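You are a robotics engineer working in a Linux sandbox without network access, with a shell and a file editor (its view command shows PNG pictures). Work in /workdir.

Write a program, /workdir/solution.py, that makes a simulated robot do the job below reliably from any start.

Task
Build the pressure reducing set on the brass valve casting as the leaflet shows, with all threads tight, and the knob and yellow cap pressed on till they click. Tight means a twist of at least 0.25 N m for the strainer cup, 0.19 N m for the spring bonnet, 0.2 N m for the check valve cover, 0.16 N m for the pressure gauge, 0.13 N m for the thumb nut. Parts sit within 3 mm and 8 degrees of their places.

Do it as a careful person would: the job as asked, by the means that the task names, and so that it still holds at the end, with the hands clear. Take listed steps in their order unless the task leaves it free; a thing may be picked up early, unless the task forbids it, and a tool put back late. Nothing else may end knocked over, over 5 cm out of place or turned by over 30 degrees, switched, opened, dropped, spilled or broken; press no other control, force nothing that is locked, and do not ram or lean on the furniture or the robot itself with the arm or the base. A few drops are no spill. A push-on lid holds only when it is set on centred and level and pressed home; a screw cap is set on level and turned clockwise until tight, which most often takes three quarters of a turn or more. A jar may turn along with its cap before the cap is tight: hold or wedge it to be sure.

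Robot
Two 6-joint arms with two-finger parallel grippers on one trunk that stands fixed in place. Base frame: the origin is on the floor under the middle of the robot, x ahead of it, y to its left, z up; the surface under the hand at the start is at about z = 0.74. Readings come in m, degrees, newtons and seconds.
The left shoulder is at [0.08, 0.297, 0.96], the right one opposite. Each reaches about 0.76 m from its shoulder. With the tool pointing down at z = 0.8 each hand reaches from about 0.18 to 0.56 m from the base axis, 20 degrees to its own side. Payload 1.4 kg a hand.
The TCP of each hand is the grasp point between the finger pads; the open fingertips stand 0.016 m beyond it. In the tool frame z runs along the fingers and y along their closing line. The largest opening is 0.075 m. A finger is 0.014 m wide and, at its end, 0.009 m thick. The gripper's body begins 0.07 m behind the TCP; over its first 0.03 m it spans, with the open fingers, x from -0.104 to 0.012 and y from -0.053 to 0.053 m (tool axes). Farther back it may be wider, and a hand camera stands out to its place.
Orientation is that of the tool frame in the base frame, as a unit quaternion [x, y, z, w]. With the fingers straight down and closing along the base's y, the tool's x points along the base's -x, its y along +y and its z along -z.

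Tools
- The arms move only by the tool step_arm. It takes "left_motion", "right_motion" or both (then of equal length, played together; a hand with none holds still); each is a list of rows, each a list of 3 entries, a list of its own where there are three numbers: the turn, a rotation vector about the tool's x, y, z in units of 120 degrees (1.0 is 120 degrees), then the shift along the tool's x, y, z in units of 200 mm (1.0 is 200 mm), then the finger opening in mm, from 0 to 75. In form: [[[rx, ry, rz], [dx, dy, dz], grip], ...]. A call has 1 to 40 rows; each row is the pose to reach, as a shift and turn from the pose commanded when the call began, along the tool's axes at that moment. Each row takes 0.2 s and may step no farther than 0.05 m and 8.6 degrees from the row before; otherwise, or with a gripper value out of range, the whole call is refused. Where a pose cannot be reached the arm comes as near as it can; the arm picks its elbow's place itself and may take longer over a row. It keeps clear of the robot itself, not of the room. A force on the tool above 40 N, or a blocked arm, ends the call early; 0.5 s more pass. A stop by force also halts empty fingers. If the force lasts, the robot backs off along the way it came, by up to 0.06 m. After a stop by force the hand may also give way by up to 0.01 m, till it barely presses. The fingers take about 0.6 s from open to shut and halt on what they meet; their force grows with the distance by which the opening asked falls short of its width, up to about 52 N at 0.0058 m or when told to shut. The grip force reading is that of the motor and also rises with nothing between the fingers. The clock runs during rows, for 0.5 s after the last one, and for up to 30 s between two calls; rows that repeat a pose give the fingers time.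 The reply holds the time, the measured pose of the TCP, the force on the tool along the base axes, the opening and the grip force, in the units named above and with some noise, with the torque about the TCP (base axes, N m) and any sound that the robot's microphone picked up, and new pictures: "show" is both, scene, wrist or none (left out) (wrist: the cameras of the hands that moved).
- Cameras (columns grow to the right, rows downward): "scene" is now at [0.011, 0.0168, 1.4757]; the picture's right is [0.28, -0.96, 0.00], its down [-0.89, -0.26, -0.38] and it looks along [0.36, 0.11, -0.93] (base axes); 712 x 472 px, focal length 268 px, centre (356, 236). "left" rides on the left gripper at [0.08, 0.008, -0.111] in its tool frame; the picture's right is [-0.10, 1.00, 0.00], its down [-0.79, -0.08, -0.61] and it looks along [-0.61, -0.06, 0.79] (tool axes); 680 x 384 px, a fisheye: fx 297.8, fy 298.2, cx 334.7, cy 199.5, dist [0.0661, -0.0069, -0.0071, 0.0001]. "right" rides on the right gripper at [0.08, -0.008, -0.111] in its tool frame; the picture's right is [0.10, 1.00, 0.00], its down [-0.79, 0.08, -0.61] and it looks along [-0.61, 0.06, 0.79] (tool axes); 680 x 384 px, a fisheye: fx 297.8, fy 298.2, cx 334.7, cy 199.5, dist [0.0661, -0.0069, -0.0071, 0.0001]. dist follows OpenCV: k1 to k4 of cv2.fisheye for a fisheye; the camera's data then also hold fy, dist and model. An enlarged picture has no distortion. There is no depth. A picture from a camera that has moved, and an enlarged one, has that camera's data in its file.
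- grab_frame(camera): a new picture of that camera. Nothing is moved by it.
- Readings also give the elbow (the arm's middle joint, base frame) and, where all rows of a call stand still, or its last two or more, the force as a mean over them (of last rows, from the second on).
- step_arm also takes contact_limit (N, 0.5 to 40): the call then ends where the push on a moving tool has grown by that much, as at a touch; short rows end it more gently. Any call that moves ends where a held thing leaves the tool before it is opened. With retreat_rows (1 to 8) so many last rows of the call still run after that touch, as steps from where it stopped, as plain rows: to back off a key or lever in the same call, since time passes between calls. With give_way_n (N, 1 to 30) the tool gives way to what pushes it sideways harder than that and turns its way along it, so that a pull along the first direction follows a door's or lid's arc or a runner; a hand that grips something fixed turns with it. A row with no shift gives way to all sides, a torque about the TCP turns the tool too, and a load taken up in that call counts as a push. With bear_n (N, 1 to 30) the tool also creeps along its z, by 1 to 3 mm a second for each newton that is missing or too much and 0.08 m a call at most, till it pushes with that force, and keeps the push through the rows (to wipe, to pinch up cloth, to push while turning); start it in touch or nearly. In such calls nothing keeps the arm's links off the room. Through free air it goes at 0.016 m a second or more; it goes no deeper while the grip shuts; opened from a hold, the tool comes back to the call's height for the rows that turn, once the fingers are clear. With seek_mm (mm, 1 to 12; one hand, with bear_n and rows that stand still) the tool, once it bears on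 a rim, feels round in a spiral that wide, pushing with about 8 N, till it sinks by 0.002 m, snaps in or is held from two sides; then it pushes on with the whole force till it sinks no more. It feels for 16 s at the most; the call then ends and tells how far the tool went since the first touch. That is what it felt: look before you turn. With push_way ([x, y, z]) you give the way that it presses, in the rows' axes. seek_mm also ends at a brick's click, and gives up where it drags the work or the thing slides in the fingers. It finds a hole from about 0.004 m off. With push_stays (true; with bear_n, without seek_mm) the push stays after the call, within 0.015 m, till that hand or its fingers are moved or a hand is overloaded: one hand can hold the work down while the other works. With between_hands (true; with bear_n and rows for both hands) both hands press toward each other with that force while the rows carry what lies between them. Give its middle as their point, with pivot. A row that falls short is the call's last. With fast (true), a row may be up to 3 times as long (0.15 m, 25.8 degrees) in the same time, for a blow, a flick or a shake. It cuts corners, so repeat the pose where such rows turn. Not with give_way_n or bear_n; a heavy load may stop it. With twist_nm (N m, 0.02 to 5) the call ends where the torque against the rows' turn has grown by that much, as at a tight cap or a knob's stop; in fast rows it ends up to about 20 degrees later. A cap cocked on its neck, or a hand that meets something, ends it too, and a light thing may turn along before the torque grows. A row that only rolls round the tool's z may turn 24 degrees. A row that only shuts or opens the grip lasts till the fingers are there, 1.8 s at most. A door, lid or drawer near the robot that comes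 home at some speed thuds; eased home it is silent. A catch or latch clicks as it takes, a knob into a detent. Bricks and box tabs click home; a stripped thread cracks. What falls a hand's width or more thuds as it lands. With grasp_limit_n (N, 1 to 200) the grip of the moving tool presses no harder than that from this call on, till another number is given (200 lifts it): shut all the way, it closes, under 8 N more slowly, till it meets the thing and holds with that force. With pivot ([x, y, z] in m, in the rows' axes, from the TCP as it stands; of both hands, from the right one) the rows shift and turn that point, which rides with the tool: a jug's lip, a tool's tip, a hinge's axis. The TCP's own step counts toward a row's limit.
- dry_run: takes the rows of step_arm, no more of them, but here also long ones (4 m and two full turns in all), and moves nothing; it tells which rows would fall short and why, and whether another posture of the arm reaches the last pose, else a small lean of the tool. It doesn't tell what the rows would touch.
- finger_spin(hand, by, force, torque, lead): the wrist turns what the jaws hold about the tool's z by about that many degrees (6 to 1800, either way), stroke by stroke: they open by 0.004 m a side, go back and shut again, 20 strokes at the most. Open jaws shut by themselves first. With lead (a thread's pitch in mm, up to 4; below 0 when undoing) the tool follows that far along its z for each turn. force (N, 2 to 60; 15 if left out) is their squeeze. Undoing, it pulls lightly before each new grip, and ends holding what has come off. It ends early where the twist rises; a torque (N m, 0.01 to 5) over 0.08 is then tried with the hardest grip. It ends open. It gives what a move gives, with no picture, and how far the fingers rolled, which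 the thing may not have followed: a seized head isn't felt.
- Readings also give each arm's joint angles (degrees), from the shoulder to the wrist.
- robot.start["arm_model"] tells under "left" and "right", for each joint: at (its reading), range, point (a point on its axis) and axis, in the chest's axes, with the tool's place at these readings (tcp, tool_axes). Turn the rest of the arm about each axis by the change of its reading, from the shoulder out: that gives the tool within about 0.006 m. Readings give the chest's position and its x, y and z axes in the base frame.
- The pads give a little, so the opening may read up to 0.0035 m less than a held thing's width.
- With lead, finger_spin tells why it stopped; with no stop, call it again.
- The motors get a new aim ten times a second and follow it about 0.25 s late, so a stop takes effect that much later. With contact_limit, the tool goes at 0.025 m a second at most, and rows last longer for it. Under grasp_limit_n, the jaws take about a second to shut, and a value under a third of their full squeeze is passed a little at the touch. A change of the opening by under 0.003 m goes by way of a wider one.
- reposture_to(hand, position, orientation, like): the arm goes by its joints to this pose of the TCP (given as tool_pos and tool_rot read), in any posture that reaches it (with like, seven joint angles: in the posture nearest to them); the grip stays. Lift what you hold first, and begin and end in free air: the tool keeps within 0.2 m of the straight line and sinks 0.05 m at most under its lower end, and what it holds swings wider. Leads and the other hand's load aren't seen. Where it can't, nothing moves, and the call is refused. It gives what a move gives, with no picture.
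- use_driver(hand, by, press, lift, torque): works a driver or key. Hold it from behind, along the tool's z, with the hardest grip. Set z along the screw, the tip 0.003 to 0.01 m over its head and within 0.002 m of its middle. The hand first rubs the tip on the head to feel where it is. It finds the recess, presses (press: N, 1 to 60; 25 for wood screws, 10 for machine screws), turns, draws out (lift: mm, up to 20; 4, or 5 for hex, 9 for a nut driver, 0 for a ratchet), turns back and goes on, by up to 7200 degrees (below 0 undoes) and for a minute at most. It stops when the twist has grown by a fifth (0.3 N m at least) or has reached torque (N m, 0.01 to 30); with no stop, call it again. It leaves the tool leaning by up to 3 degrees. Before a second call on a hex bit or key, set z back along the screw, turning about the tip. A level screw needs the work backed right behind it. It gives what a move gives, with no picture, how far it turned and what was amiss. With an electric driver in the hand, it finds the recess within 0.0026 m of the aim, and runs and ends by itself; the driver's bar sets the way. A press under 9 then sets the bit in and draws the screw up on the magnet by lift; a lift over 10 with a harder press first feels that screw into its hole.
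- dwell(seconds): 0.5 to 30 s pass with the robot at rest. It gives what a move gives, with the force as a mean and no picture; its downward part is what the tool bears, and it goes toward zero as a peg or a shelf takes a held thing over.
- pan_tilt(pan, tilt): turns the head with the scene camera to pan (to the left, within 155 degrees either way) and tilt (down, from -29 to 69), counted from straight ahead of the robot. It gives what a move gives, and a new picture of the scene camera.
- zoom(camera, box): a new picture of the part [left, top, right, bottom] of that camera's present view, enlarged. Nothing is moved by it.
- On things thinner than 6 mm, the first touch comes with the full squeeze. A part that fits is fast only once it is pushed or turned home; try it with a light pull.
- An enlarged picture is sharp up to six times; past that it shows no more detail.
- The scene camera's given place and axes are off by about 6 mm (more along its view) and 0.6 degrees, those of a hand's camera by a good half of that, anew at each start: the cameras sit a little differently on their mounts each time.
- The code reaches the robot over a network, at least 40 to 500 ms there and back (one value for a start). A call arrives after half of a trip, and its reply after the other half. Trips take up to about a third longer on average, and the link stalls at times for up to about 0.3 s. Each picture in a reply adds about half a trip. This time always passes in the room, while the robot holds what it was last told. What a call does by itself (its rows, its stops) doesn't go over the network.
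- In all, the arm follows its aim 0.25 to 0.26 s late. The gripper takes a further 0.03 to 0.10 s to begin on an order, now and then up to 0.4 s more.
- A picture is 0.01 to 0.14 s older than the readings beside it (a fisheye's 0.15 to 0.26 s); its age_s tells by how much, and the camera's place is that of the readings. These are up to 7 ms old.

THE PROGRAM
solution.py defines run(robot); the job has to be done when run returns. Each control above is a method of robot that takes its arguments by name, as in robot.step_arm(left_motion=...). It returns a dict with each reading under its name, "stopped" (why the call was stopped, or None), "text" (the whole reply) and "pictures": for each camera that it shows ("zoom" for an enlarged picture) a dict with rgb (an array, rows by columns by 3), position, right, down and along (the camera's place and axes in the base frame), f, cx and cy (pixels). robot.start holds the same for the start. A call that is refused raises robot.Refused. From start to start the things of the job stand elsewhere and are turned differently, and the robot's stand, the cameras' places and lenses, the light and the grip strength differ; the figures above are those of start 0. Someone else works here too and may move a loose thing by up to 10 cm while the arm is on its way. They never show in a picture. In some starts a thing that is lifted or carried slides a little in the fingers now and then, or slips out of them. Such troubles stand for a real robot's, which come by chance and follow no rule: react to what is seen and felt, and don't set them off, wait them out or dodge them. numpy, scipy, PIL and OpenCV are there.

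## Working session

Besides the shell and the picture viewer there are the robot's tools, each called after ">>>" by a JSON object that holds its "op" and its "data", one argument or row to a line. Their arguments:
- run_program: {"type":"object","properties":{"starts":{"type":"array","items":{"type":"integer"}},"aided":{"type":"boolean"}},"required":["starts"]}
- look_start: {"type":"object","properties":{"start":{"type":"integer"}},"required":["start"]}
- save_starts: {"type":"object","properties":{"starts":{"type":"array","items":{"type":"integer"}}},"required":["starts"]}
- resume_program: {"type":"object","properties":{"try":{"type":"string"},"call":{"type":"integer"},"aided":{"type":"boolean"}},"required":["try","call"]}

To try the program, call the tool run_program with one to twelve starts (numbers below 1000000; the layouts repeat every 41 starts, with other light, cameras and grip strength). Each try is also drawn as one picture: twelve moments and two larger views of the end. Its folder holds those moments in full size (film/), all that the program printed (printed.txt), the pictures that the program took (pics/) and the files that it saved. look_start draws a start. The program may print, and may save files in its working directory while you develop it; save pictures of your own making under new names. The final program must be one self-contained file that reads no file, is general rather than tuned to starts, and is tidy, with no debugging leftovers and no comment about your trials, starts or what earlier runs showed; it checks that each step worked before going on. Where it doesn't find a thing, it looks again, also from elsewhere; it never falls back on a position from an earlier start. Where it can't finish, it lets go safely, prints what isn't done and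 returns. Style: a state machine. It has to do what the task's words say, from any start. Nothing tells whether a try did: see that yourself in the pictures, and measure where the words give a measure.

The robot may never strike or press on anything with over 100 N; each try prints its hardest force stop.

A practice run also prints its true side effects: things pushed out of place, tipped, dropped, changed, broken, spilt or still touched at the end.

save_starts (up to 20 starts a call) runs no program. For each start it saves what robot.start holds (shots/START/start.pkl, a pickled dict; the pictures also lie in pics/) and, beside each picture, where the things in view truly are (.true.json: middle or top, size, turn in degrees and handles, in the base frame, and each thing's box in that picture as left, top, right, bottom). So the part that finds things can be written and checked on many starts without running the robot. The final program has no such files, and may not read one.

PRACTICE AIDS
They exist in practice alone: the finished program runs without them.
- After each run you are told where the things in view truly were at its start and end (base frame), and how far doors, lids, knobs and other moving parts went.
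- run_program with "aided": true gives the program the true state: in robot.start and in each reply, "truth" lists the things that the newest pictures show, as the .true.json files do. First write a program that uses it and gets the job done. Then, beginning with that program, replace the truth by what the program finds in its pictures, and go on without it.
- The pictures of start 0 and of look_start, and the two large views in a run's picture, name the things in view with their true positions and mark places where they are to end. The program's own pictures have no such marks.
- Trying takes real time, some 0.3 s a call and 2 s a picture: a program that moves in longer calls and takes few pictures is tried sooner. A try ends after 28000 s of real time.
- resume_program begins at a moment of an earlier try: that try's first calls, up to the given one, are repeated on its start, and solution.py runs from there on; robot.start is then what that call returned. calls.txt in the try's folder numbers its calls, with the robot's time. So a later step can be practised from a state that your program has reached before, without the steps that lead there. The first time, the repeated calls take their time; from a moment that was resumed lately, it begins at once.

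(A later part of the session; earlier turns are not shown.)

```bash
cd /workdir; cat src/j_scene.py
```

```text
# ---------------------------------------------------------------- where things are

PLAN_STEP = 0.7 * MM
NEAR_BODY = 0.33
YAW_STEP = 5 * DEG


class Scene:
    """What is known of the things on the bench; fitted parts are kept in the casting's frame."""

    def __init__(self, rig):
        self.rig, self.board, grid = rig, rig.board, rig.mat.grid
        frame = self.board.centre, rot_z(self.board.yaw)
        self.loose = {name: part.carried(*frame) for name, part in SOCKETS.items()}
        self.pegs = [peg.carried(*frame) for peg in PEGS]
        self.fitted, self.reserved, self.casting, self.leaflet = {}, [], None, None
        sideways = in_strips(self.board.to_local, grid)[..., 1]
        outside = in_strips(self.board.outside, grid)
        self.floor = np.where((sideways < WORK_AREA[1]) | (sideways > WORK_AREA[2]), TABLE_Z + 0.09,
                              np.where(outside < 0, BOARD_Z, TABLE_Z)).astype(np.float32)
        on_mat = cv2.morphologyEx((rig.mat.weight > 0).astype(np.uint8), cv2.MORPH_CLOSE, np.ones((9, 9))) > 0
        self.flat = (outside < -3 * MM) | ((outside > 3 * MM) & on_mat & (in_strips(self.board.in_work_area, grid) > 0))

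    def built(self):
        return [part.carried(self.casting.p, self.casting.R) for part in self.fitted.values()]

    def solids(self, without=None):
        pegs = self.pegs
        if without in self.loose and KINDS[without].round:
            pegs = [peg for peg in pegs if norm((peg.middle - self.loose[without].p)[:2]) > 4 * MM]
        return [self.casting, *self.built(), *pegs, *[p for name, p in self.loose.items() if name != without]]

    def terrain(self, without=None):
        return Terrain(self.floor, self.solids(without) + self.reserved)

    def missing(self):
        return [kind for name, kind in KINDS.items() if name not in self.loose and name not in self.fitted]

    # ---- looking with the head

    def survey(self, wide, tiles):
        """Finds everything anew; a part that is still where it was is taken first."""
        middle = self.board.centre[1]
        evidence = Evidence(plan_view(wide, tiles, np.array([0.19, middle - 0.65, 0]),
                                      np.array([0.80, middle + 0.34, 0]), TABLE_Z, PLAN_STEP), self.board)
        if not self.leaflet:
            self.add_leaflet(evidence.find_leaflet())
        if self.leaflet:
            evidence.claim(self.leaflet)
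        evidence.blank(in_strips(self.board.to_local, evidence.ground)[..., 0] > 0.33)
        seen = self.casting and evidence.follow(self.casting, 24)
        if not seen or seen.quality < 0.3:
            seen = evidence.find_casting()
        if seen.quality < 0.15:
            raise Trouble("the casting was not found")
        near = [tile for tile in tiles if tile.shows(tile.project(seen.solid.skin(6 * MM)[0])).any()]
        self.casting = refine(seen.solid, near, [0.003, 0.003, 0], [0, 0, 0.02], (3, 2, 1, 0.6))[0]
        for solid in (self.casting, *self.built()):
            evidence.claim(solid)
        for name, part in list(self.loose.items()):
            seen = evidence.confirm(part)
            if seen.quality > 0.25 or seen.shown < 0.4:
                evidence.claim(part)
            else:
                del self.loose[name]
        for peg in self.pegs:
            evidence.claim(peg)
        self.loose.update({name: seen.solid for name, seen in evidence.find(self.missing()).items()})

    def add_leaflet(self, leaflet):
        if leaflet:
            self.leaflet, local = leaflet, in_strips(leaflet.local, self.rig.mat.grid)
            under = (local[..., 0] > -4 * MM) & (np.abs(local[..., 1]) < 0.218)
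            self.floor[under] = TABLE_Z + np.clip(2.2 * local[under, 0] + 0.015, 0, 0.275)

    # ---- looking with a hand

    def evidence(self, arm, wide, view, point, span, known):
        """What a hand's pictures show round a point, less the gripper and the known things."""
        evidence = Evidence(plan_view(wide, [view], point - span, point + span, point[2], PLAN_STEP), self.board)
        gripper = [*fingers_at(*arm.pose, arm.width), Solid(PALM, *arm.pose)]
        for solid in gripper + [solid for solid in known if solid and norm(solid.middle - point) < solid.size + 2 * span]:
            evidence.claim(solid)
        return evidence

    def look_at(self, arm, kind):
        """Finds a loose part exactly, with the hand above where it is thought to be."""
        part, known = self.loose[kind.name], self.solids(kind.name)
        wide = self.rig.hand_view(arm.hand)[0]
        view = self.rig.hand_zoom(arm.hand, part.middle, part.size + 12 * MM)
        before = [solid for solid in known if solid.hides(part.skin(3 * MM)[0], view.p).any()]
        evidence = self.evidence(arm, wide, view, part.middle, 0.14, [self.leaflet, *before])
        seen = evidence.confirm(part, 6)
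        if seen.quality < 0.5 or kind.name not in SOCKETS:
            other = evidence.search(kind, evidence.view.project(seen.solid.middle), 8)
            seen = other if other.score > seen.score + 0.1 * abs(seen.score) else seen
        if seen.quality < 0.2:
            for solid in known:
                evidence.claim(solid)
            seen = evidence.find([kind], 0.35).get(kind.name)
        if not seen:
            del self.loose[kind.name]
            raise Trouble(f"the {kind.name} is not where it was seen")
        level = kind.round and abs(seen.solid.axis[2]) > 0.999
        self.loose[kind.name] = refine(seen.solid, [view], [0.003, 0.003, 0.0002], 0 if level else [0.02, 0.02, 0.05],
                                       (2, 1.5, 1, 0.6), fingers_at(*arm.pose, arm.width) + before)[0]
        return self.loose[kind.name]

    def look_round(self, arm, point):
        """Looks for the missing parts near a point."""
        wide = self.rig.hand_view(arm.hand)[0]
        view = self.rig.hand_zoom(arm.hand, point, 0.1)
        evidence = self.evidence(arm, wide, view, point, 0.13, [self.leaflet, *self.solids()])
        self.loose.update({name: seen.solid for name, seen in evidence.find(self.missing(), 0.4).items()})

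    def look_at_casting(self, arm, wide, point, others):
        """Finds the casting exactly, with the hand above a point of it; gives the picture."""
        view = self.rig.hand_zoom(arm.hand, point, 0.07)
        others = others + fingers_at(*arm.pose, arm.width)

        def fit(casting):
            built = [part.carried(casting.p, casting.R) for part in self.fitted.values()]
            return refine(casting, [view], [0.003, 0.003, 0.0002], [0, 0, 0.02], (3, 2, 1, 0.6, 0.4), others + built)

        fits = [fit(self.casting)]
        if fits[0][1] < 0.45:
            fits.append(fit(self.evidence(arm, wide, view, point, 0.2, others).follow(self.casting, 18).solid))
        casting, share = max(fits, key=lambda pair: pair[1])
        if share < 0.22:
            raise Trouble("the casting is not where it was seen")
        self.casting = casting
        return view

    # ---- room on the bench

    def free_spots(self, terrain):
        """For each hand, the best places to put a part down: (cost, point)."""
        level, free = (cv2.distanceTransform(mask.astype(np.uint8), cv2.DIST_L2, 3)[::8, ::8].ravel() * MM
                       for mask in (self.flat, ~grow(terrain.things > 0, 3) & (self.floor < BOARD_Z + MM)))
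        points = np.c_[self.rig.mat.grid[::8, ::8, :2].reshape(-1, 2), self.floor[::8, ::8].ravel()]
        cost = (np.interp(level, [0.012, 0.025, 0.04], [30, 3, 0]) + np.interp(free, [0.025, 0.045, 0.08], [30, 3, 0])
                + np.interp(points[:, 0], [0.2, 0.3], [4, 0]))
        reach = {hand: norm((points - base_of(hand))[:, :2]) for hand in SIDE}
        cost += np.interp(reach["right"], [0.44, 0.48, 0.52], [0, 2, 12])
        spots = {}
        for hand in SIDE:
            total = cost + np.interp(reach[hand], [0.2, 0.26, 0.43, 0.48, 0.53], [30, 0, 0, 2, 30])
            spots[hand] = []
            while len(spots[hand]) < 8 and total.min() < 25:
                best = points[total.argmin()]
                spots[hand].append((total.min(), best))
                total = np.where(norm(points - best) < 0.035, np.inf, total)
        return spots

    def settled(self, kind, part, quarters):
        """Where a part that was let go will come to rest."""
        axis = (UP, unit(part.axis * [1, 1, 0]), -UP)[quarters]
        R = rot_between(part.axis, axis) @ part.R
        rested = Solid(kind.shape, part.middle - R @ part.local(part.middle), R)
        rested.p[2] += self.floor[cells_of(rested.middle)] - rested.skin(1.5 * MM)[0][:, 2].min()
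        return rested

    def in_the_way(self, shift):
        """The loose parts that the casting would meet if it slid this far."""
        return [name for name, part in self.loose.items() if norm(part.middle - self.casting.middle) < 0.3 and
                self.casting.distance(part.skin(4 * MM)[0] - np.outer([0.5, 1.1], shift)[:, None]).min() < 0.012]

    def casting_shift(self, longest):
        """How the casting is to slide so that the right hand works well at all its ports; None if it need not."""
        ports = self.casting.at(np.outer(list(PORTS.values()), [MM, 0, 0]))
        skin, bench = self.casting.skin(6 * MM)[0] + UP * MM, Terrain(self.floor, [])

        def awkward(points):
            reach = norm((points - base_of("right"))[:, :2])
            return np.max(np.interp(reach, [0.2, 0.25, 0.46, 0.49, 0.6], [6, 0, 0, 2, 35])
                          + np.interp(points[:, 0], [0.22, 0.31], [7, 0]))

        best, least = None, awkward(ports) - 2
        for way, length in itertools.product(range(0, 360, 15), np.arange(longest, 0.015, -0.01)):
            shift = heading(way * DEG) * length
            cost = awkward(ports + shift) + length / 0.04
            if cost < least and bench.overlap(skin + shift, 6 * MM) < 0 and self.board.in_work_area(skin + shift).all():
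                cost += 1.5 * len(self.in_the_way(shift))
                best, least = (shift, cost) if cost < least else (best, least)
        return best


class Site:
    """A part's place on the casting, and the room that the right hand has there."""

    def __init__(self, scene, kind):
        self.scene, self.kind, self.arm = scene, kind, scene.rig.arms["right"]
        built = dict(zip(scene.fitted, scene.built()))
        stack = [name for name in built if KINDS[name].port == kind.port]
        self.top = max([kind.mouth] + [KINDS[name].seat + KINDS[name].height for name in stack])
        pieces = [piece for piece, local in zip(scene.casting.pieces(), CASTING.pieces)
                  if abs(local.middle[0] - kind.port) > 4 * MM or local.size > 0.1]
        self.around = Terrain(scene.floor, [*pieces, *[built[name] for name in built if name not in stack],
                                            *[part for name, part in scene.loose.items() if name != kind.name]])

    def at(self, z):
        return self.scene.casting.at([self.kind.port, 0, z])

    def part(self, z):
        """The part in its place with its foot at this height; a lever points away from the other ports."""
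        return Solid(self.kind.shape, self.at(z), self.scene.casting.R @ rot_z(np.pi))

    def turn_for(self, held, yaw):
        """The tool's turn that stands the held part upright, and a lever along the casting."""
        R = tool_turn(yaw)
        R = rot_between(R @ held.axis, UP) @ R
        if self.kind.round:
            return R
        return rot_z(azimuth(self.part(0).R[:, 0]) - azimuth(R @ held.R[:, 0])) @ R

    def holds(self):
        """The part in the tool's frame as it is held for fitting, either way round, and the fingers' width."""
        _, point, depth, width = pinches(self.kind, 0.0, True)[0]
        return [Solid(self.kind.shape).relative(point + UP * (FINGERTIP - depth), tool_turn(yaw))
                for yaw in (0, np.pi)], round(width / MM)

    def best_hold(self):
        holds, width = self.holds()
        return holds[np.argmin([self.plan(hold, width)[0] + cost for hold, cost in zip(holds, (0, 3))])]

    def room(self, p, R, width):
        """The cost of the tool's poses, for want of reach or room."""
        room, cloud = strain(self.arm, p, R), gripper_cloud(round(width), round(width) + 8)
        for k in np.flatnonzero(np.isfinite(room)):
            room[k] += self.around.crowding(placed(cloud, p[k], R[k]))
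        if self.at(0)[0] < NEAR_BODY + 0.03 and np.isfinite(room).any():
            q = inverse("right", p, R) - self.arm.model.x[:6]
            order = np.flatnonzero(np.isfinite(room))
            order = order[np.argsort(q[order, 5])]
            room[order[np.repeat(grow(self.arm.blocked(q[order[::2]])[None], 3)[0], 2)[:len(order)]]] = np.inf
        return room

    def plan(self, held, width):
        """Gives the cost and yaw of the best stance, and how far the tool can turn from there, on and back."""
        kind, arm = self.kind, self.arm
        yaws = np.arange(-np.pi, np.pi, YAW_STEP) if kind.round else np.zeros(1)
        R = np.array([self.turn_for(held, yaw) for yaw in yaws])
        p = self.at(kind.seat if kind.fix else kind.start) - R @ held.p
        room = self.room(p, R, width)
        cost = room + np.minimum(strain(arm, p + UP * (self.top - kind.start + 0.01), R), 8)
        cost += 3 * blocked_view(self.around, arm, p + UP * 0.03, R, self.at(kind.mouth + 4 * MM))
        free = room < max(4.5, room.min() + 2)
        back, on = (np.array([np.argmin(np.r_[free[(k + way * np.arange(1, 46)) % len(yaws)], False])
                              for k in range(len(yaws))]) for way in (1, -1))
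        if kind.fix == "screw":
            cost += np.where(back + on < 5, np.inf, 40 / (back + on + 1) + 3 * np.exp(-on / 12))
        best = cost.argmin()
        return cost[best], yaws[best], -on[best] * YAW_STEP, back[best] * YAW_STEP
```

```bash
cd /workdir; cat src/k_hands.py
```

```text
# ---------------------------------------------------------------- taking and putting down

FIRM, GENTLE = 200, 25


class Handling:
    """Carries parts about the bench; the part in a hand is kept in that hand's tool frame."""

    def __init__(self, rig, scene):
        self.rig, self.scene, self.right = rig, scene, rig.arms["right"]
        self.arm = self.kind = self.held = self.taken = None
        self.width, self.quarters, self.spurned = 0.0, 0, []

    # ---- moving

    def carried(self):
        return self.held.carried(*self.arm.pose)

    def holds(self, arm):
        return self.held is not None and arm is self.arm

    def bulk(self, arm):
        cloud = gripper_cloud(0, int(max(arm.width, arm.grip) / 5 + 1) * 5)[::3]
        return np.r_[cloud, self.held.skin(4 * MM)[0]] if self.holds(arm) else cloud

    def travel(self, arm, p, R, grip=None):
        """Rises, crosses above everything in the way, and comes down to a pose."""
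        terrain, cloud, (start_p, start_R) = self.scene.terrain(), self.bulk(arm), arm.pose
        level = min(start_p[2], p[2])
        for _ in range(5):
            first = arm.solve_near(at_height(start_p, max(start_p[2], level)), start_R)
            last = arm.solve_near(at_height(p, max(p[2], level)), R)
            crossing = np.linspace(first, last, int(np.abs(last - first).max() / (6 * DEG)) + 2)
            poses = [arm.model.pose(q, arm.play) for q in crossing]
            need = terrain.overlap(placed(cloud, *map(np.array, zip(*poses))), 16 * MM)
            if need.max() < 0:
                break
            level = max(pose[0][2] + lift for pose, lift in zip(poses, need) if lift >= 0) + 4 * MM
        path = [arm.solve_near(at_height(start_p, z), start_R) for z in np.arange(start_p[2], level, 0.025)[1:]]
        path += [first, last] if level > start_p[2] else [last]
        self.follow(arm, path, fast=True, grip=grip)
        if level > p[2]:
            heights = np.linspace(level, p[2], int((level - p[2]) / 0.03) + 2)[1:]
            self.follow(arm, [arm.solve_near(at_height(p, z), R) for z in heights])

    def follow(self, arm, path, **options):
        """Follows a path through free air."""
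        reply = arm.play_path(path, **options)
        if "left the tool" in (reply["stopped"] or "") and not self.holds(arm):
            reply = arm.play_path(path[np.argmin(norm(np.array(path) - arm.q)):], **options)
        self.check_hold(arm)
        if reply["stopped"]:
            raise Trouble(f"the {arm.hand} arm was stopped: {reply['stopped']}")
        if np.abs(arm.q - path[-1]).max() > 4 * DEG:
            raise Trouble(f"the {arm.hand} arm fell short")

    def check_hold(self, arm):
        if self.holds(arm) and arm.width < 4:
            self.held = None
            raise Trouble(f"the {self.kind.name} slipped out of the fingers")

    def shift(self, arm, p, R, step=0.02):
        self.follow(arm, arm.line(p, R, step))

    def rise(self, arm, by, **options):
        p, R = arm.pose
        self.follow(arm, [arm.solve_near(p + UP * z, R) for z in np.linspace(0, by, int(by / 0.012) + 3)[1:]], **options)

    def retire(self, hand):
        arm = self.rig.arms[hand]
        if norm(arm.pose[0] - HOME[hand]) > 0.03:
            self.travel(arm, HOME[hand], tool_turn(0))

    def make_way(self, hand, point):
        """Sends the other arm home if it is near where this hand is going."""
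        other = "left" if hand == "right" else "right"
        there = self.rig.arms[other].pose[0]
        if norm((there - point)[:2]) < 0.36 or there[1] * SIDE[other] < 0.15:
            self.retire(other)

    def reachable(self, stances):
        """Those of the stances that the arm reaches, clear of the robot's own body, and that have not failed."""
        refused = list(self.spurned)
        for stance in stances:
            arm, p, R = stance.arm, stance.p, stance.R
            if any(other.arm is arm and norm(p - other.p) < 0.03 and norm(rotvec(R @ other.R.T)) < 14 * DEG
                   for other in refused):
                continue
            try:
                postures = [arm.solve_near(p + UP * 0.07, R), arm.solve(p + UP * 0.01, R), arm.solve(p, R)]
            except Trouble:
                continue
            if p[0] < NEAR_BODY:
                self.make_way(arm.hand, p)
            if p[0] < NEAR_BODY and arm.blocked(postures).any():
                refused.append(stance)
            else:
                yield stance

    # ---- looking

    def survey(self):
        """Looks over the bench with the head, and with the hands for any part that the head does not see."""
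        for hand in SIDE:
            self.retire(hand)
        self.scene.survey(*self.rig.head_views())

    def search(self):
        """Looks for the missing parts with the hands' cameras, first where the robot hides the bench."""
        board = self.scene.board
        for x, y in itertools.product(np.arange(-0.15, 0.31, 0.15), np.arange(0.25, -0.6, -0.16)):
            if not self.scene.missing():
                break
            point = at_height(board.to_world([x, y, 0]), BOARD_Z)
            hand = "left" if point[1] > 0 else "right"
            arm, R = self.rig.arms[hand], tool_turn(90 * DEG * SIDE[hand] * np.sign(abs(point[1]) - 0.3))
            self.make_way(hand, point)
            self.travel(arm, np.array([np.clip(point[0], 0.3, 0.45), point[1], 0.93]), R, grip=OPEN)
            self.scene.look_round(arm, point)

    def look_at_held(self):
        """Finds how the part lies in the fingers; tells how well the picture bears that out."""
        arm, (p, R) = self.arm, self.arm.pose
        taken, fingers, fits = self.taken.carried(p, R), fingers_at(p, R, arm.width), []
        view = self.rig.hand_zoom(arm.hand, taken.middle, taken.size + 10 * MM)
        for slide, tilt in ((0, 0), (3, 0), (0, 8), (0, -8), (6, 0), (3, 16), (3, -16), (10, 0)):
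            guess = self.taken.carried(p + R[:, 2] * slide * MM, R @ rot([0, tilt * DEG, 0]))
            fits.append(refine(guess, [view], np.array([2, 0.3, 1.5]) * MM, [0.01, 0.06, 0.01],
                               (3, 2, 1, 0.6, 0.4), fingers, R))
            if fits[-1][1] > 0.45:
                break
        part, share = max(fits, key=lambda fit: fit[1] + 0.05 * (fit is fits[0]))
        sight, sunk = part.middle - view.p, (part.middle - taken.middle) @ R[:, 2]
        drift = sight / (sight @ R[:, 2]) * np.clip(sunk, -2 * MM, 1.5 * MM)
        self.held = Solid(part.shape, part.p - drift, part.R).relative(p, R)
        return share

    # ---- planning

    def final_grasp(self, kind):
        """A grasp by which the right hand can fit the part, if there is one as it stands."""
        part = self.scene.loose[kind.name]
        if part.axis[2] < np.cos(6 * DEG):
            return None
        grasps = best_first(GraspSearch(kind, part, self.scene.terrain(kind.name)).at_lean([self.right], 0.0, True), 7)
        if not kind.round:
            hold = Site(self.scene, kind).best_hold()
            grasps = (grasp for grasp in grasps if (grasp.R @ hold.R)[:, 0] @ part.R[:, 0] > 0)
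        return next(self.reachable(grasps), None)

    def plan_transfer(self, kind):
        """A grasp that leaves the part better to take: more upright, freer or nearer.

        Gives the grasp and how many quarter turns from upright the part is then to rest, or None.
        """
        part, terrain = self.scene.loose[kind.name], self.scene.terrain(kind.name)
        search, spots = GraspSearch(kind, part, terrain), self.scene.free_spots(terrain)
        steady = (5 if kind.name == "pressure gauge" else 10) * DEG
        for quarters in range(round(angle_between(part.axis, UP) / (np.pi / 2)) + 1):
            nodes, hopeless = [], set()
            for lean in np.arange(-180, 180, 6) * DEG:
                pitch, rest = rest_pitch(lean, quarters)
                if rest <= steady:
                    nodes.append((rest / (4 * DEG) + abs(pitch) / (12 * DEG),
                                  partial(search.at_lean, self.rig.arms.values(), lean)))
            for grasp in self.reachable(g for g in best_first(nodes, 22) if (g.arm, g.lean) not in hopeless):
                held = part.relative(grasp.p, grasp.R)
                if next(best_first(places(grasp.arm, held, grasp.width, quarters, terrain, spots)), None):
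                    return grasp, quarters
                hopeless.add((grasp.arm, grasp.lean))
        return None

    # ---- doing

    def pick(self, kind, grasp, force):
        """Takes a part; gives False where it lies so otherwise than thought that a new plan is needed."""
        arm, part, p, R = grasp.arm, self.scene.loose[kind.name], grasp.p, grasp.R
        above = max(part.skin(3 * MM)[0][:, 2].max() + FINGERTIP - p[2], 0)
        self.make_way(arm.hand, p)
        self.spurned.append(grasp)
        self.travel(arm, p + UP * (above + 22 * MM), R, grip=grasp.opening)
        self.spurned.pop()
        found = self.scene.look_at(arm, kind)
        if kind.round:
            found = Solid(found.shape, found.p, rot_between(part.axis, found.axis) @ part.R)
        if norm(found.middle - part.middle) > 7 * MM or norm(rotvec(found.R @ part.R.T)) > 12 * DEG:
            return False
        p, R = found.at(part.local(p)), found.R @ part.R.T @ R
        self.spurned.append(grasp)
        arm.creep(arm.solve_near(p + UP * (above + 6 * MM), R))
        if above > 8 * MM:
            self.shift(arm, p + UP * 6 * MM, R, 0.012)
        arm.approach(p + UP * 2.5 * MM, R, 1.0 * MM)
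        arm.creep(arm.solve(p, R))
        if norm(arm.pose[0] - p) > 5 * MM:
            raise Trouble(f"the fingers did not get down to the {kind.name}")
        arm.stay(grip=0, grasp_limit_n=force)
        if not -4.5 < arm.width - grasp.width < 3:
            arm.stay(grip=max(grasp.opening, arm.width + 6))
            raise Trouble(f"the fingers did not close on the {kind.name} as they should")
        self.spurned.pop()
        self.arm, self.kind, self.width, self.quarters = arm, kind, grasp.width, 0
        self.held = self.taken = found.relative(*arm.pose)
        self.held.p[1] -= self.held.at(found.local(p))[1]
        del self.scene.loose[kind.name]
        self.follow(arm, [arm.solve_near(p + UP * z, R) for z in (0.008, 0.018, 0.03)])
        return True

    def put_down(self):
        arm, kind, terrain = self.arm, self.kind, self.scene.terrain()
        hold = None if kind.round else Site(self.scene, kind).best_hold()

        def afterwards(p, R):
            return np.minimum(strain(self.right, p - R @ hold.R.T @ hold.p, R @ hold.R.T), 10) if hold else 0

        options = places(arm, self.held, self.width, self.quarters, terrain, self.scene.free_spots(terrain), afterwards)
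        place = next(self.reachable(best_first(options)), None)
        if not place:
            raise Trouble(f"no place was found for the {kind.name}")
        self.make_way(arm.hand, place.p)
        self.spurned.append(place)
        self.travel(arm, place.p + UP * 0.025, place.R)
        self.spurned.pop()
        self.rig.hand_view(arm.hand)
        self.shift(arm, place.p + UP * 5 * MM, place.R)
        arm.move(place.p - UP * 5 * MM, place.R, step=0.004, contact_limit=5)
        self.check_hold(arm)
        part = self.carried()
        self.scene.loose[kind.name] = self.scene.settled(kind, part, self.quarters)
        self.release(place.opening, part.skin(3 * MM)[0][:, 2].max())

    def release(self, opening, top):
        """Opens the fingers and lifts them clear of a height."""
        self.arm.stay(2, grip=opening)
        self.held = None
        self.rise(self.arm, max(top + FINGERTIP - self.arm.pose[0][2], 0) + 0.02)

    def transfer(self, kind):
        """Moves a part to a better place; where others hem it in, moves the nearest of them instead."""
        loose = self.scene.loose
        for name in sorted(loose, key=lambda name: norm(loose[name].middle - loose[kind.name].middle))[:4]:
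            plan = norm(loose[name].middle - loose[kind.name].middle) < 0.1 and self.plan_transfer(KINDS[name])
            if plan:
                if self.pick(KINDS[name], plan[0], GENTLE):
                    self.quarters = plan[1]
                    self.put_down()
                return
        self.spurned.clear()
        raise Trouble(f"no way was found to take the {kind.name}")

    def slide_casting(self, shift):
        """Takes the bare casting by its middle boss and slides it over the mat."""
        arm, scene, terrain = self.right, self.scene, self.scene.terrain()
        boss = np.array([PORTS["reducer"] * MM, 0, 38 * MM + FINGERTIP])
        p, R = scene.casting.at(boss), scene.casting.R @ np.array([tool_turn(yaw * DEG) for yaw in range(0, 360, 10)])
        costs = strain(arm, p, R) + strain(arm, p + shift, R) + 12 * np.abs(R[:, :, 1] @ scene.casting.R[:, 0])
        costs += [terrain.crowding(placed(gripper_cloud(62, 62), p, turn)) for turn in R]
        grasp = next(self.reachable(best_first((cost, Stance(arm, p, turn, 48, 62)) for cost, turn in zip(costs, R))), None)
        if not grasp:
            raise Trouble("no way was found to take the casting")
        self.make_way("right", p)
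        self.travel(arm, p + UP * 0.055, grasp.R, grip=grasp.opening)
        scene.look_at_casting(arm, self.rig.hand_view("right")[0], p, [])
        start, pull = scene.casting.at(boss), np.zeros(3)
        self.shift(arm, start, grasp.R, 0.012)
        arm.stay(grip=0, grasp_limit_n=FIRM)
        for _ in range(14):
            gap = (start + shift - arm.pose[0]) * [1, 1, 0]
            if gap @ unit(shift) < 3 * MM or norm(pull) > norm(shift) + 0.05:
                break
            pull += unit(gap) * min(0.7 * norm(gap), 0.012)
            if arm.play_path([arm.solve_near(start + pull, grasp.R)])["stopped"]:
                break
        arm.relax()
        arm.stay(2, grip=grasp.opening + 6)
        scene.casting = Solid(CASTING, scene.casting.p + (arm.pose[0] - start) * [1, 1, 0], scene.casting.R)
        self.rise(arm, 0.06)
```

```bash
cd /workdir; cat src/l_fit.py src/m_job.py; cat dev/h.py dev/y.py
```

```text
# ---------------------------------------------------------------- fitting parts to the casting

class Fitting:
    """Sets a part in its place with the right hand, and makes it fast."""

    def __init__(self, hands, kind):
        self.hands, self.rig, self.scene = hands, hands.rig, hands.scene
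        self.arm, self.kind, self.site = hands.right, kind, Site(hands.scene, kind)
        self.R = self.offset = self.yaw = self.on = self.back = None
        self.engaged = self.fast = False

    def plan(self, held, width):
        self.hands.make_way("right", self.site.at(0))
        cost, self.yaw, self.on, self.back = self.site.plan(held, width)
        if not np.isfinite(cost):
            raise Trouble(f"there is no room to fit the {self.kind.name}")
        self.R, self.offset = self.site.turn_for(held, self.yaw), held.p

    def pose(self, z, turn=0.0):
        """The tool's pose with the part's foot at this height."""
        R = rot_z(turn) @ self.R
        return self.site.at(z) - R @ self.offset, R

    def foot(self):
        p, R = self.arm.pose
        return (p + R @ self.offset)[2] - TABLE_Z

    def look(self):
        """Finds the hand, the part in it and the port anew."""
        hands = self.hands
        wide = self.rig.hand_view("right")[0]
        if hands.look_at_held() < 0.15:
            raise Trouble(f"the {self.kind.name} does not lie right in the fingers")
        self.scene.look_at_casting(self.arm, wide, self.site.at(self.kind.mouth), [hands.carried()])
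        self.R, self.offset = self.site.turn_for(hands.held, self.yaw), hands.held.p

    def run(self):
        self.plan(self.hands.held, self.hands.width)
        for _ in range(3):
            self.hands.travel(self.arm, *self.pose(self.site.top + 16 * MM))
            aimed = self.pose(0)[0]
            self.look()
            if norm(self.pose(0)[0] - aimed) > 10 * MM:
                self.plan(self.hands.held, self.hands.width)
            elif self.enter() and self.fasten():
                return self.let_go()
            else:
                self.arm.relax()
                self.hands.rise(self.arm, max(self.site.top + 16 * MM - self.foot(), 0))
        raise Trouble(f"the {self.kind.name} did not go in")

    # ---- setting in

    def line_up(self, z, lead):
        """Comes down to just above a height, with the part over the port's middle."""
        for _ in range(3):
            for above in np.arange(lead, 1.9 * MM, -2.5 * MM):
                self.arm.creep(self.arm.solve_near(*self.pose(z + above)))
            if norm((self.arm.pose[0] - self.pose(z)[0])[:2]) < 1.1 * MM:
                break

    def sink(self, z):
        """Lowers the part in stages too short to press hard; tells whether it got there."""
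        while self.foot() > z + 2 * MM:
            was = self.foot()
            goal = max(z - 1 * MM, was - 9 * MM)
            self.arm.move(*self.pose(goal), step=0.003)
            if was - self.foot() < 0.45 * (was - goal):
                return False
        return True

    def entered(self):
        self.hands.check_hold(self.arm)
        return self.foot() < self.kind.start + min(0.4 * (self.kind.mouth - self.kind.start), 3 * MM)

    def enter(self):
        kind, top = self.kind, self.site.top
        self.arm.clicked = False
        self.line_up(top, 9.5 * MM)
        if top > kind.mouth + 10 * MM and self.sink(kind.mouth + 10 * MM):
            self.line_up(kind.mouth, 7 * MM)
        self.sink(kind.start)
        if not self.entered():
            self.arm.stay(3, bear_n=8, seek_mm=8)
        return self.entered() or self.arm.clicked or (kind.fix == "screw" and self.foot() < kind.mouth - 2.5 * MM)

    def let_go(self):
        kind, arm = self.kind, self.arm
        arm.relax()
        if not kind.fix and self.foot() < kind.start - 2 * MM:
            p, R = arm.pose
            arm.creep(arm.solve(p + UP * (kind.start - self.foot()), R))
        self.hands.release(self.hands.width + 7, TABLE_Z + max(kind.start + kind.height, self.site.top))

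    # ---- making fast

    def fasten(self):
        self.engaged = True
        self.fast = {"screw": self.screw, "click": self.press, None: lambda: True}[self.kind.fix]()
        self.engaged = self.fast
        return self.fast

    def press(self):
        for force in (9, 15, 22, 28):
            if not self.arm.clicked:
                self.arm.stay(6, bear_n=force)
        return self.arm.clicked

    def turned(self):
        turn = azimuth((self.arm.pose[1] @ self.R.T)[:, 0])
        middle = (self.on + self.back) / 2
        return middle + wrap(turn - middle)

    def stroke(self, last, z, step, **options):
        """Turns the tool about the port; gives the clockwise turn made and whether it was stopped."""
        first = self.turned()
        turns = np.linspace(first, last, int(abs(last - first) / step) + 2)[1:]
        reply = self.arm.play_path([self.arm.solve(*self.pose(z, turn)) for turn in turns], **options)
        return first - self.turned(), bool(reply["stopped"])

    def regrip(self, turn, z):
        self.arm.stay(grip=self.hands.width + 8)
        self.stroke(turn, z, 16 * DEG, fast=True)
        self.arm.approach(*self.pose(z, turn), 1.0 * MM)
        self.arm.stay(grip=0, grasp_limit_n=FIRM)
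        self.hands.check_hold(self.arm)

    def screw(self):
        """Turns the part down its thread and tightens it; undoes it again where it jams early."""
        kind, total, jams = self.kind, 0.0, 0
        full = (kind.start - kind.seat) / kind.pitch * 2 * np.pi
        while total < full + 600 * DEG:
            z = max(kind.start - kind.pitch * total / (2 * np.pi), kind.seat)
            if self.turned() - self.on < 22 * DEG:
                self.regrip(self.back, z)
            left = full - 50 * DEG - total
            end = self.on if left < 15 * DEG else max(self.on, self.turned() - left)
            pace = dict(step=2 * DEG, twist_nm=0.17) if -150 * DEG < left < 15 * DEG else dict(step=7.5 * DEG, twist_nm=0.24)
            made, stopped = self.stroke(end, z, **pace, **(dict(bear_n=4) if total < 90 * DEG else {}))
            total += made
            if stopped and left - made < 200 * DEG and self.tighten(z):
                return True
            jams = jams + 1 if made < 10 * DEG else 0
            if jams > 2:
                self.unscrew(total + 180 * DEG, z)
                return False
        raise Trouble(f"the {kind.name} turns without getting tight")

    def unscrew(self, angle, z):
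        while angle > 0:
            if self.back - self.turned() < 22 * DEG:
                self.regrip(self.on, z)
            made = -self.stroke(self.back, z, 7.5 * DEG)[0]
            if made < 5 * DEG:
                raise Trouble(f"the {self.kind.name} is jammed")
            angle, z = angle - made, min(z + self.kind.pitch * made / (2 * np.pi), self.kind.start)

    def tighten(self, z):
        """Twists by small steps, bearing down so that the casting stays put, till the torque is there."""
        arm, torque, readings = self.arm, self.kind.torque, []
        if self.turned() - self.on < 25 * DEG:
            self.regrip(self.back, z)
        arm.stay(6, bear_n=90 * torque)
        while len(readings) < 22 and (len(readings) < 3 or np.mean(readings[-2:]) < torque + 0.25):
            arm.twist(1.5 * DEG, bear_n=90 * torque)
            readings.append(arm.torque[2])
        arm.relax()
        return np.mean(readings[-3:]) > torque + 0.12

    # ---- checking

    def inspect(self):
        """With the empty hand above the port: the part as it sits there, and how well the picture bears that out."""
        arm, kind, site = self.arm, self.kind, self.site
        arm.stay(grip=OPEN)
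        wide = self.rig.hand_view("right")[0]
        self.scene.look_at_casting(arm, wide, site.at(kind.mouth), [site.part(kind.seat)])
        view = self.rig.hand_zoom("right", site.part(kind.seat).middle, site.part(0).size + 15 * MM)
        others = [self.scene.casting, *self.scene.built(), *fingers_at(*arm.pose, arm.width)]
        return max((refine(site.part(z), [view], np.array([0.4, 0.4, 2]) * MM, [0.03, 0.03, 0.05], (1.5, 1, 0.6), others)
                    for z in np.arange(kind.seat, kind.mouth + 2 * MM, 3 * MM)), key=lambda fit: fit[1])


# ---------------------------------------------------------------- the job

class Job:
    """The state machine: each state does one step and gives the state that follows."""

    SETBACKS, HANDLINGS = 7, 14

    def __init__(self, robot):
        self.robot, self.rig = robot, Rig(robot)
        self.scene = self.hands = self.fitting = None
        self.todo, self.uncalibrated = list(KINDS.values()), list(SIDE)
        self.setbacks = self.handlings = self.slides = 0

    def run(self):
        state = self.set_up
        while state:
            try:
                state = state()
            except (Trouble, self.robot.Refused) as trouble:
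                state = self.after(state, trouble)
        print("Not done: " + ", ".join(kind.name for kind in self.todo) if self.todo else "The set is built.")

    def after(self, state, trouble):
        print(f"Setback in {state.__name__}: {trouble}")
        self.setbacks += 1
        if state == self.finish or self.setbacks > self.SETBACKS + 2:
            return None
        return self.finish if self.setbacks > self.SETBACKS else self.set_up if state == self.set_up else self.recover

    def set_up(self):
        views = self.rig.head_views()
        self.scene = Scene(self.rig)
        self.hands = Handling(self.rig, self.scene)
        self.scene.survey(*views)
        while self.uncalibrated:
            self.rig.calibrate(self.uncalibrated[0])
            del self.uncalibrated[0]
        self.hands.search()
        return self.choose

    def choose(self):
        if not self.todo:
            return self.finish
        if not self.scene.fitted and self.slides < 2 and self.scene.casting_shift(0.045) is not None:
            return self.place_casting
        return self.fetch if self.todo[0].name in self.scene.loose else self.find

    def place_casting(self):
        scene, shift = self.scene, self.scene.casting_shift(0.045)
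        scene.reserved = [Solid(CASTING, scene.casting.p + shift, scene.casting.R)]
        for name in scene.in_the_way(shift)[:1]:
            self.count_handling()
            self.hands.transfer(KINDS[name])
            return self.choose
        scene.reserved, self.slides = [], 2
        self.hands.slide_casting(shift)
        self.hands.survey()
        return self.choose

    def find(self):
        self.hands.survey()
        self.hands.search()
        if self.todo[0].name not in self.scene.loose:
            raise Trouble(f"the {self.todo[0].name} was not found")
        return self.choose

    def count_handling(self):
        self.handlings += 1
        if self.handlings > self.HANDLINGS:
            raise Trouble(f"the {self.todo[0].name} was handled often, to no avail")

    def fetch(self):
        kind = self.todo[0]
        self.count_handling()
        grasp = self.hands.final_grasp(kind)
        if grasp:
            return self.fit if self.hands.pick(kind, grasp, FIRM) else self.choose
        self.hands.transfer(kind)
        return self.choose

    def fit(self):
        self.fitting = Fitting(self.hands, self.todo[0])
        self.fitting.run()
        return self.check

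    def check(self):
        kind = self.todo[0]
        part, share = self.fitting.inspect()
        self.scene.fitted[kind.name] = Solid(kind.shape, [kind.port, 0, kind.seat], rot_z(np.pi))
        del self.todo[0]
        self.hands.spurned.clear()
        self.fitting, self.setbacks, self.handlings = None, 0, 0
        return self.choose

    def make_safe(self):
        """Leaves both hands empty and raised."""
        hands, fitting = self.hands, self.fitting
        if hands.held:
            hands.check_hold(hands.arm)
        if hands.held and fitting and fitting.engaged:
            fitting.let_go()
        for arm in self.rig.arms.values():
            if arm.pose[0][2] < 0.92:
                arm.relax()
                if not hands.holds(arm) and arm.grip < arm.width:
                    arm.stay(grip=arm.width + 8)
                hands.rise(arm, 0.93 - arm.pose[0][2])
        if hands.held:
            hands.put_down()

    def recover(self):
        self.make_safe()
        self.fitting = None
        return self.find

    def finish(self):
        if self.hands and self.scene.casting:
            self.make_safe()
            for hand in SIDE:
                self.hands.retire(hand)


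def run(robot):
    Job(robot).run()


# ---- dev harness
import pickle, time, sys, io, os, json, traceback
np.set_printoptions(precision=2,suppress=True,linewidth=220)
class Counted:
    def __init__(self,robot,n=0): self.__dict__.update(r=robot,n=n,start=robot.start,Refused=robot.Refused,last=robot.start,t=robot.start.get('t',0),truth={},f=open('CALLS.pkl','wb'),rig=None,npic=0)
    def __getattr__(self,k):
        f=getattr(self.r,k)
        def g(**kw):
            rep=f(**kw); self.n+=1; self.last=rep; self.t=rep.get('t',self.t)
            if rep.get('pictures'): self.npic=self.n
            for o in rep.get('truth') or []: self.truth[o['name']]=o
            pickle.dump((self.n,k,kw,{a:b for a,b in rep.items() if a!='pictures'},{h:a.aim for h,a in self.rig.arms.items()} if self.rig else None),self.f); self.f.flush()
            return rep
        return g
class _P(pickle.Pickler):
    def persistent_id(self,o):
        if isinstance(o,(int,float,str,tuple,list,dict,np.ndarray)): return None
        if isinstance(o,Counted): return 'robot'
        if isinstance(o,type) and globals().get(o.__name__) is o: return 'class:'+o.__name__
        if 'KINDS' in globals():
            for k,v in KINDS.items():
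                if o is v: return 'kind:'+k
                if o is v.shape: return 'shape:'+k
            if o is CASTING: return 'class:CASTING'
class _U(pickle.Unpickler):
    def persistent_load(self,k): return self.robot if k=='robot' else (KINDS[k[5:]] if k.startswith('kind:') else SHAPES[k[6:]] if k.startswith('shape:') else globals()[k[6:]])
    def find_class(self,m,n):
        return globals()[n] if n in globals() and isinstance(globals()[n],type) else super().find_class(m,n)
def stash(robot,obj,tag=''):
    with open(f'st_{robot.n}.pkl','wb') as f: _P(f).dump(obj)
    print(f'[stash {robot.n} t={robot.t:.0f} {tag}]')
def unstash(robot,folder,n):
    with open(f'/workdir/runs/{folder}/st_{n}.pkl','rb') as f:
        u=_U(f); u.robot=robot; robot.n=n; return u.load()
def keep(name,v):
    cv2.imwrite(name+'.png',v.rgb[:,:,::-1])
    json.dump(dict(position=v.p.tolist(),right=v.R[:,0].tolist(),down=v.R[:,1].tolist(),along=v.R[:,2].tolist(),f=v.f[0],fy=v.f[1],cx=v.centre[0],cy=v.centre[1],**({} if v.dist is None else dict(dist=v.dist.tolist(),model='fisheye'))),open(name+'.json','w'))
START=int(os.getcwd().split('start')[-1]) if 'start' in os.getcwd() else int(os.environ.get('START',1))
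_out=open('OUT.txt','w',buffering=1); _print=print
def print(*a): _print(*a,file=_out)


# ---- dev logging wrappers (never changes what the program decides, but for skipping a part that fails)
import resource
def T_of(job,name,cam='right'):
    R=job.robot; t=R.truth.get(name); return t
def wrapm(cls,name,after=None,before=None):
    f=getattr(cls,name)
    def g(self,*a,**k):
        c=before(self,*a,**k) if before else None
        r=f(self,*a,**k)
        if after:
            try: after(self,r,c,*a,**k)
            except Exception: print('LOGERR',traceback.format_exc()[-400:])
        return r
    g.__name__=name; setattr(cls,name,g)
JOB=None; LASTV={}; REC=[]
def rec(tag,**k):
    """keeps the last wide+zoom poses (pictures are in pics/ by call number) and the scene"""
    S=JOB.scene; ps=lambda s:s and (s.p,s.R)
    REC.append(dict(tag=tag,n=JOB.robot.n,views=dict(LASTV),casting=ps(S.casting),fitted=list(S.fitted),loose={n:ps(s) for n,s in S.loose.items()},board=(S.board.centre,S.board.yaw),leaflet=ps(S.leaflet),
                    arms={h:(*a.pose,a.width) for h,a in JOB.rig.arms.items()},truth={o['name']:o for o in JOB.robot.last.get('truth') or []},alltruth=dict(JOB.robot.truth),**k))
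    pickle.dump(REC,open('REC.pkl','wb'))
def _v(key,v): LASTV[key+'0']=LASTV.get(key); LASTV[key]=(JOB.robot.npic,v.p,v.R)
wrapm(Rig,'hand_view',lambda s,r,c,*a,**k:(_v('wide',r[0]),LASTV.__setitem__('mat',r[1])))
wrapm(Rig,'hand_zoom',lambda s,r,c,*a,**k:_v('zoom',r))
Q=[]
for _n in ('confirm','search','follow'): wrapm(Evidence,_n,lambda s,r,c,*a,_n=_n,**k:Q.append(f'{_n[0]}{r.quality:.2f}'))
SH=[]; _refine=refine
def refine(*a,**k): r=_refine(*a,**k); SH.append(round(float(r[1]),2)); return r
def clr(*a,**k): Q.clear(); SH.clear()
def off_of():
    return at_height(JOB.scene.casting.p-JOB.robot.truth['valve casting']['centre'],0) if 'valve casting' in JOB.robot.truth else np.zeros(3)
def a_survey(s,r,c,*a):
    print(f'SURVEY t {JOB.robot.t:.0f} missing',[k.name for k in s.missing()],'casting',s.casting.p[:2]*1000,f'{azimuth(s.casting.R[:,0])/DEG:.0f} sh {SH[0]}','tilted',{n:round(angle_between(p.axis,UP)/DEG) for n,p in s.loose.items() if p.axis[2]<.999},f'mem {resource.getrusage(0).ru_maxrss/1000:.0f}'); rec('survey')
wrapm(Scene,'survey',a_survey,clr)
wrapm(Scene,'look_round',lambda s,r,c,arm,pt:(print('  scan',arm.hand,pt[:2],[k.name for k in s.missing()]),rec('scan',point=pt)))
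_look_at=Scene.look_at
def look_at(self,arm,kind):
    clr(); was=self.loose[kind.name]
    try: return _look_at(self,arm,kind)
    finally:
        f=self.loose.get(kind.name); t=JOB.robot.truth.get(kind.name,{})
        print(f'  look {arm.hand[0]} {kind.name} mat {LASTV["mat"]:d}',*Q[:4],SH,'moved',f and (f.middle-was.middle)*1000,'tilt',f and round(angle_between(f.axis,UP)/DEG),t.get('tilt'),f'n {JOB.robot.n}'); rec('look',kind=kind.name,hand=arm.hand,was=(was.p,was.R))
Scene.look_at=look_at
_lac=Scene.look_at_casting
def look_at_casting(self,arm,wide,point,others):
    clr(); was=self.casting
    try: return _lac(self,arm,wide,point,others)
    finally:
        print(f'    port mat {LASTV["mat"]:d}',*Q,SH,'moved',(self.casting.at(was.local(point))-point)[:2]*1000,f'{wrap(azimuth(self.casting.R[:,0])-azimuth(was.R[:,0]))/DEG:.1f}'); rec('port',point=point,was=(was.p,was.R),kind=JOB.todo[0].name)
Scene.look_at_casting=look_at_casting
wrapm(Handling,'pick',lambda s,r,c,kind,g,force:print(f'  pick {g.arm.hand[0]} {kind.name} F{force} c {g.cost:.1f} lean {g.lean/DEG:.0f} at',g.p[:2],f'w {g.width:.0f}/{g.arm.width:.1f} ok {r} t {JOB.robot.t:.0f}'))
wrapm(Handling,'put_down',lambda s,r,c:print('  put',s.scene.loose[s.kind.name].p,'q',s.quarters))
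wrapm(Handling,'slide_casting',lambda s,r,c,shift:print('  slid',shift*1000,(s.scene.casting.p-c)*1000),lambda s,shift:s.scene.casting.p.copy())
wrapm(Handling,'look_at_held',lambda s,r,c:(print('    held',SH,'d',(s.held.p-s.taken.p)*1000,'axis',s.held.axis[:2]/DEG),rec('held',kind=s.kind.name,held=(s.held.p,s.held.R),taken=(s.taken.p,s.taken.R))),clr)
def where(F): p,R=F.arm.pose; return ((p+R@F.offset-F.site.at(0))*1000).round(1)
wrapm(Fitting,'plan',lambda F,r,c,*a:print(f'    yaw {F.yaw/DEG:.0f} span {F.on/DEG:.0f} {F.back/DEG:.0f} d {norm((F.site.at(0)-base_of("right"))[:2])*1000:.0f}'))
TR=[]
wrapm(Fitting,'line_up',lambda F,r,c,*a:TR.append(f'L{where(F)}'))
wrapm(Fitting,'sink',lambda F,r,c,*a:TR.append(f'S{where(F)}'))
def a_enter(F,r,c): print('    enter',r,*TR,f'E{where(F)}' if 'mean force' in str(F.arm.reply.keys()) and F.arm.aim is None else '',f'start {F.kind.start*1000:.0f}',f'n {JOB.robot.n}'); TR.clear()
wrapm(Fitting,'enter',a_enter)
wrapm(Fitting,'stroke',lambda F,r,c,*a,**k:None if k.get('fast') else TR.append(f"{r[0]/DEG:.0f}{'!' if r[1] else ''}"))
wrapm(Arm,'twist',lambda A,r,c,*a,**k:TR.append(f'{A.torque[2]*100:.0f}'))
wrapm(Fitting,'tighten',lambda F,r,c,*a:TR.append(f']{r}'),lambda F,*a:TR.append('['))
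_fasten=Fitting.fasten
def fasten(F):
    try: return _fasten(F)
    finally:
        if F.kind.fix: print('    fasten',F.fast,*TR,where(F),f'F {F.arm.force[2]:.0f}')
        TR.clear()
Fitting.fasten=fasten
def true_seat(kind):
    R=JOB.robot; t={o['name']:o for o in R.last.get('truth') or []}.get(kind.name); c=R.truth.get('valve casting')
    if not t or not c: return None
    d=(np.array(t['centre'])-c['centre']-kind.port*heading(c['yaw']*DEG))[:2]*1000
    return d,(t['foot_top_z'][0]-.74-kind.seat)*1000,t['tilt']
def a_inspect(F,r,c):
    so=r[0]; t=true_seat(F.kind); bad=t and ((F.kind.round and norm(t[0])>4) or abs(t[1])>2 or (t[2]>5 and not(F.kind.either_way and t[2]>175)))
    print(f'    SEEN dz {(so.p[2]-TABLE_Z-F.kind.seat)*1000:.1f} tilt {angle_between(so.axis,UP)/DEG:.0f} sh {r[1]:.2f}','TRUE',t and f'{t[0]} dz {t[1]:.0f} tilt {t[2]}','BAD' if bad else '',f't {JOB.robot.t:.0f} n {JOB.robot.n}'); rec('check',kind=F.kind.name,true=t)
wrapm(Fitting,'inspect',a_inspect)
_choose=Job.choose
def choose(self):
    if self.todo and getattr(self,'cur',None)!=self.todo[0].name:
        self.cur=self.todo[0].name; print(f'== {self.cur} t {self.robot.t:.0f}'); stash(self.robot,self,self.cur) if STASH else None
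    if self.todo and self.todo[0].name==STOP_AT: return self.finish
    return _choose(self)
Job.choose=choose
_after=Job.after
def after(self,state,trouble):
    print('!!',state.__name__,str(trouble)[:200],f't {self.robot.t:.0f} n {self.robot.n}',self.robot.truth.get(self.todo[0].name) if self.todo else ''); TR and print('    tr',*TR); TR.clear()
    if SKIP and self.setbacks>=SKIP and state!=self.set_up and self.todo and self.setbacks<SKIP+3:
        print('SKIPPED',self.todo[0].name); del self.todo[0]; self.setbacks=self.handlings=0; self.hands.spurned.clear(); self.skips=getattr(self,'skips',0)+1
        if self.skips>3: self.todo=[]
        self.scene.missing=lambda S=self.scene:[k for k in self.todo if k.name not in S.loose]
        return self.recover if self.todo else self.finish
    return _after(self,state,trouble)
Job.after=after
def guard(f):
    def g(self):
        try: return f(self)
        except (Trouble,self.robot.Refused): raise
        except Exception as e: print('CRASH',traceback.format_exc()[-1500:]); raise Trouble('crash '+repr(e))
    g.__name__=f.__name__; return g
for _n in ('set_up','choose','place_casting','find','fetch','fit','check','recover','finish'): setattr(Job,_n,guard(getattr(Job,_n)))
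SKIP,STOP_AT,STASH=3,None,False
def run(robot):
    global JOB
    robot=Counted(robot); JOB=Job(robot); robot.rig=JOB.rig; JOB.run(); print(f'END t {robot.t:.0f} cpu {time.process_time():.0f}')
```

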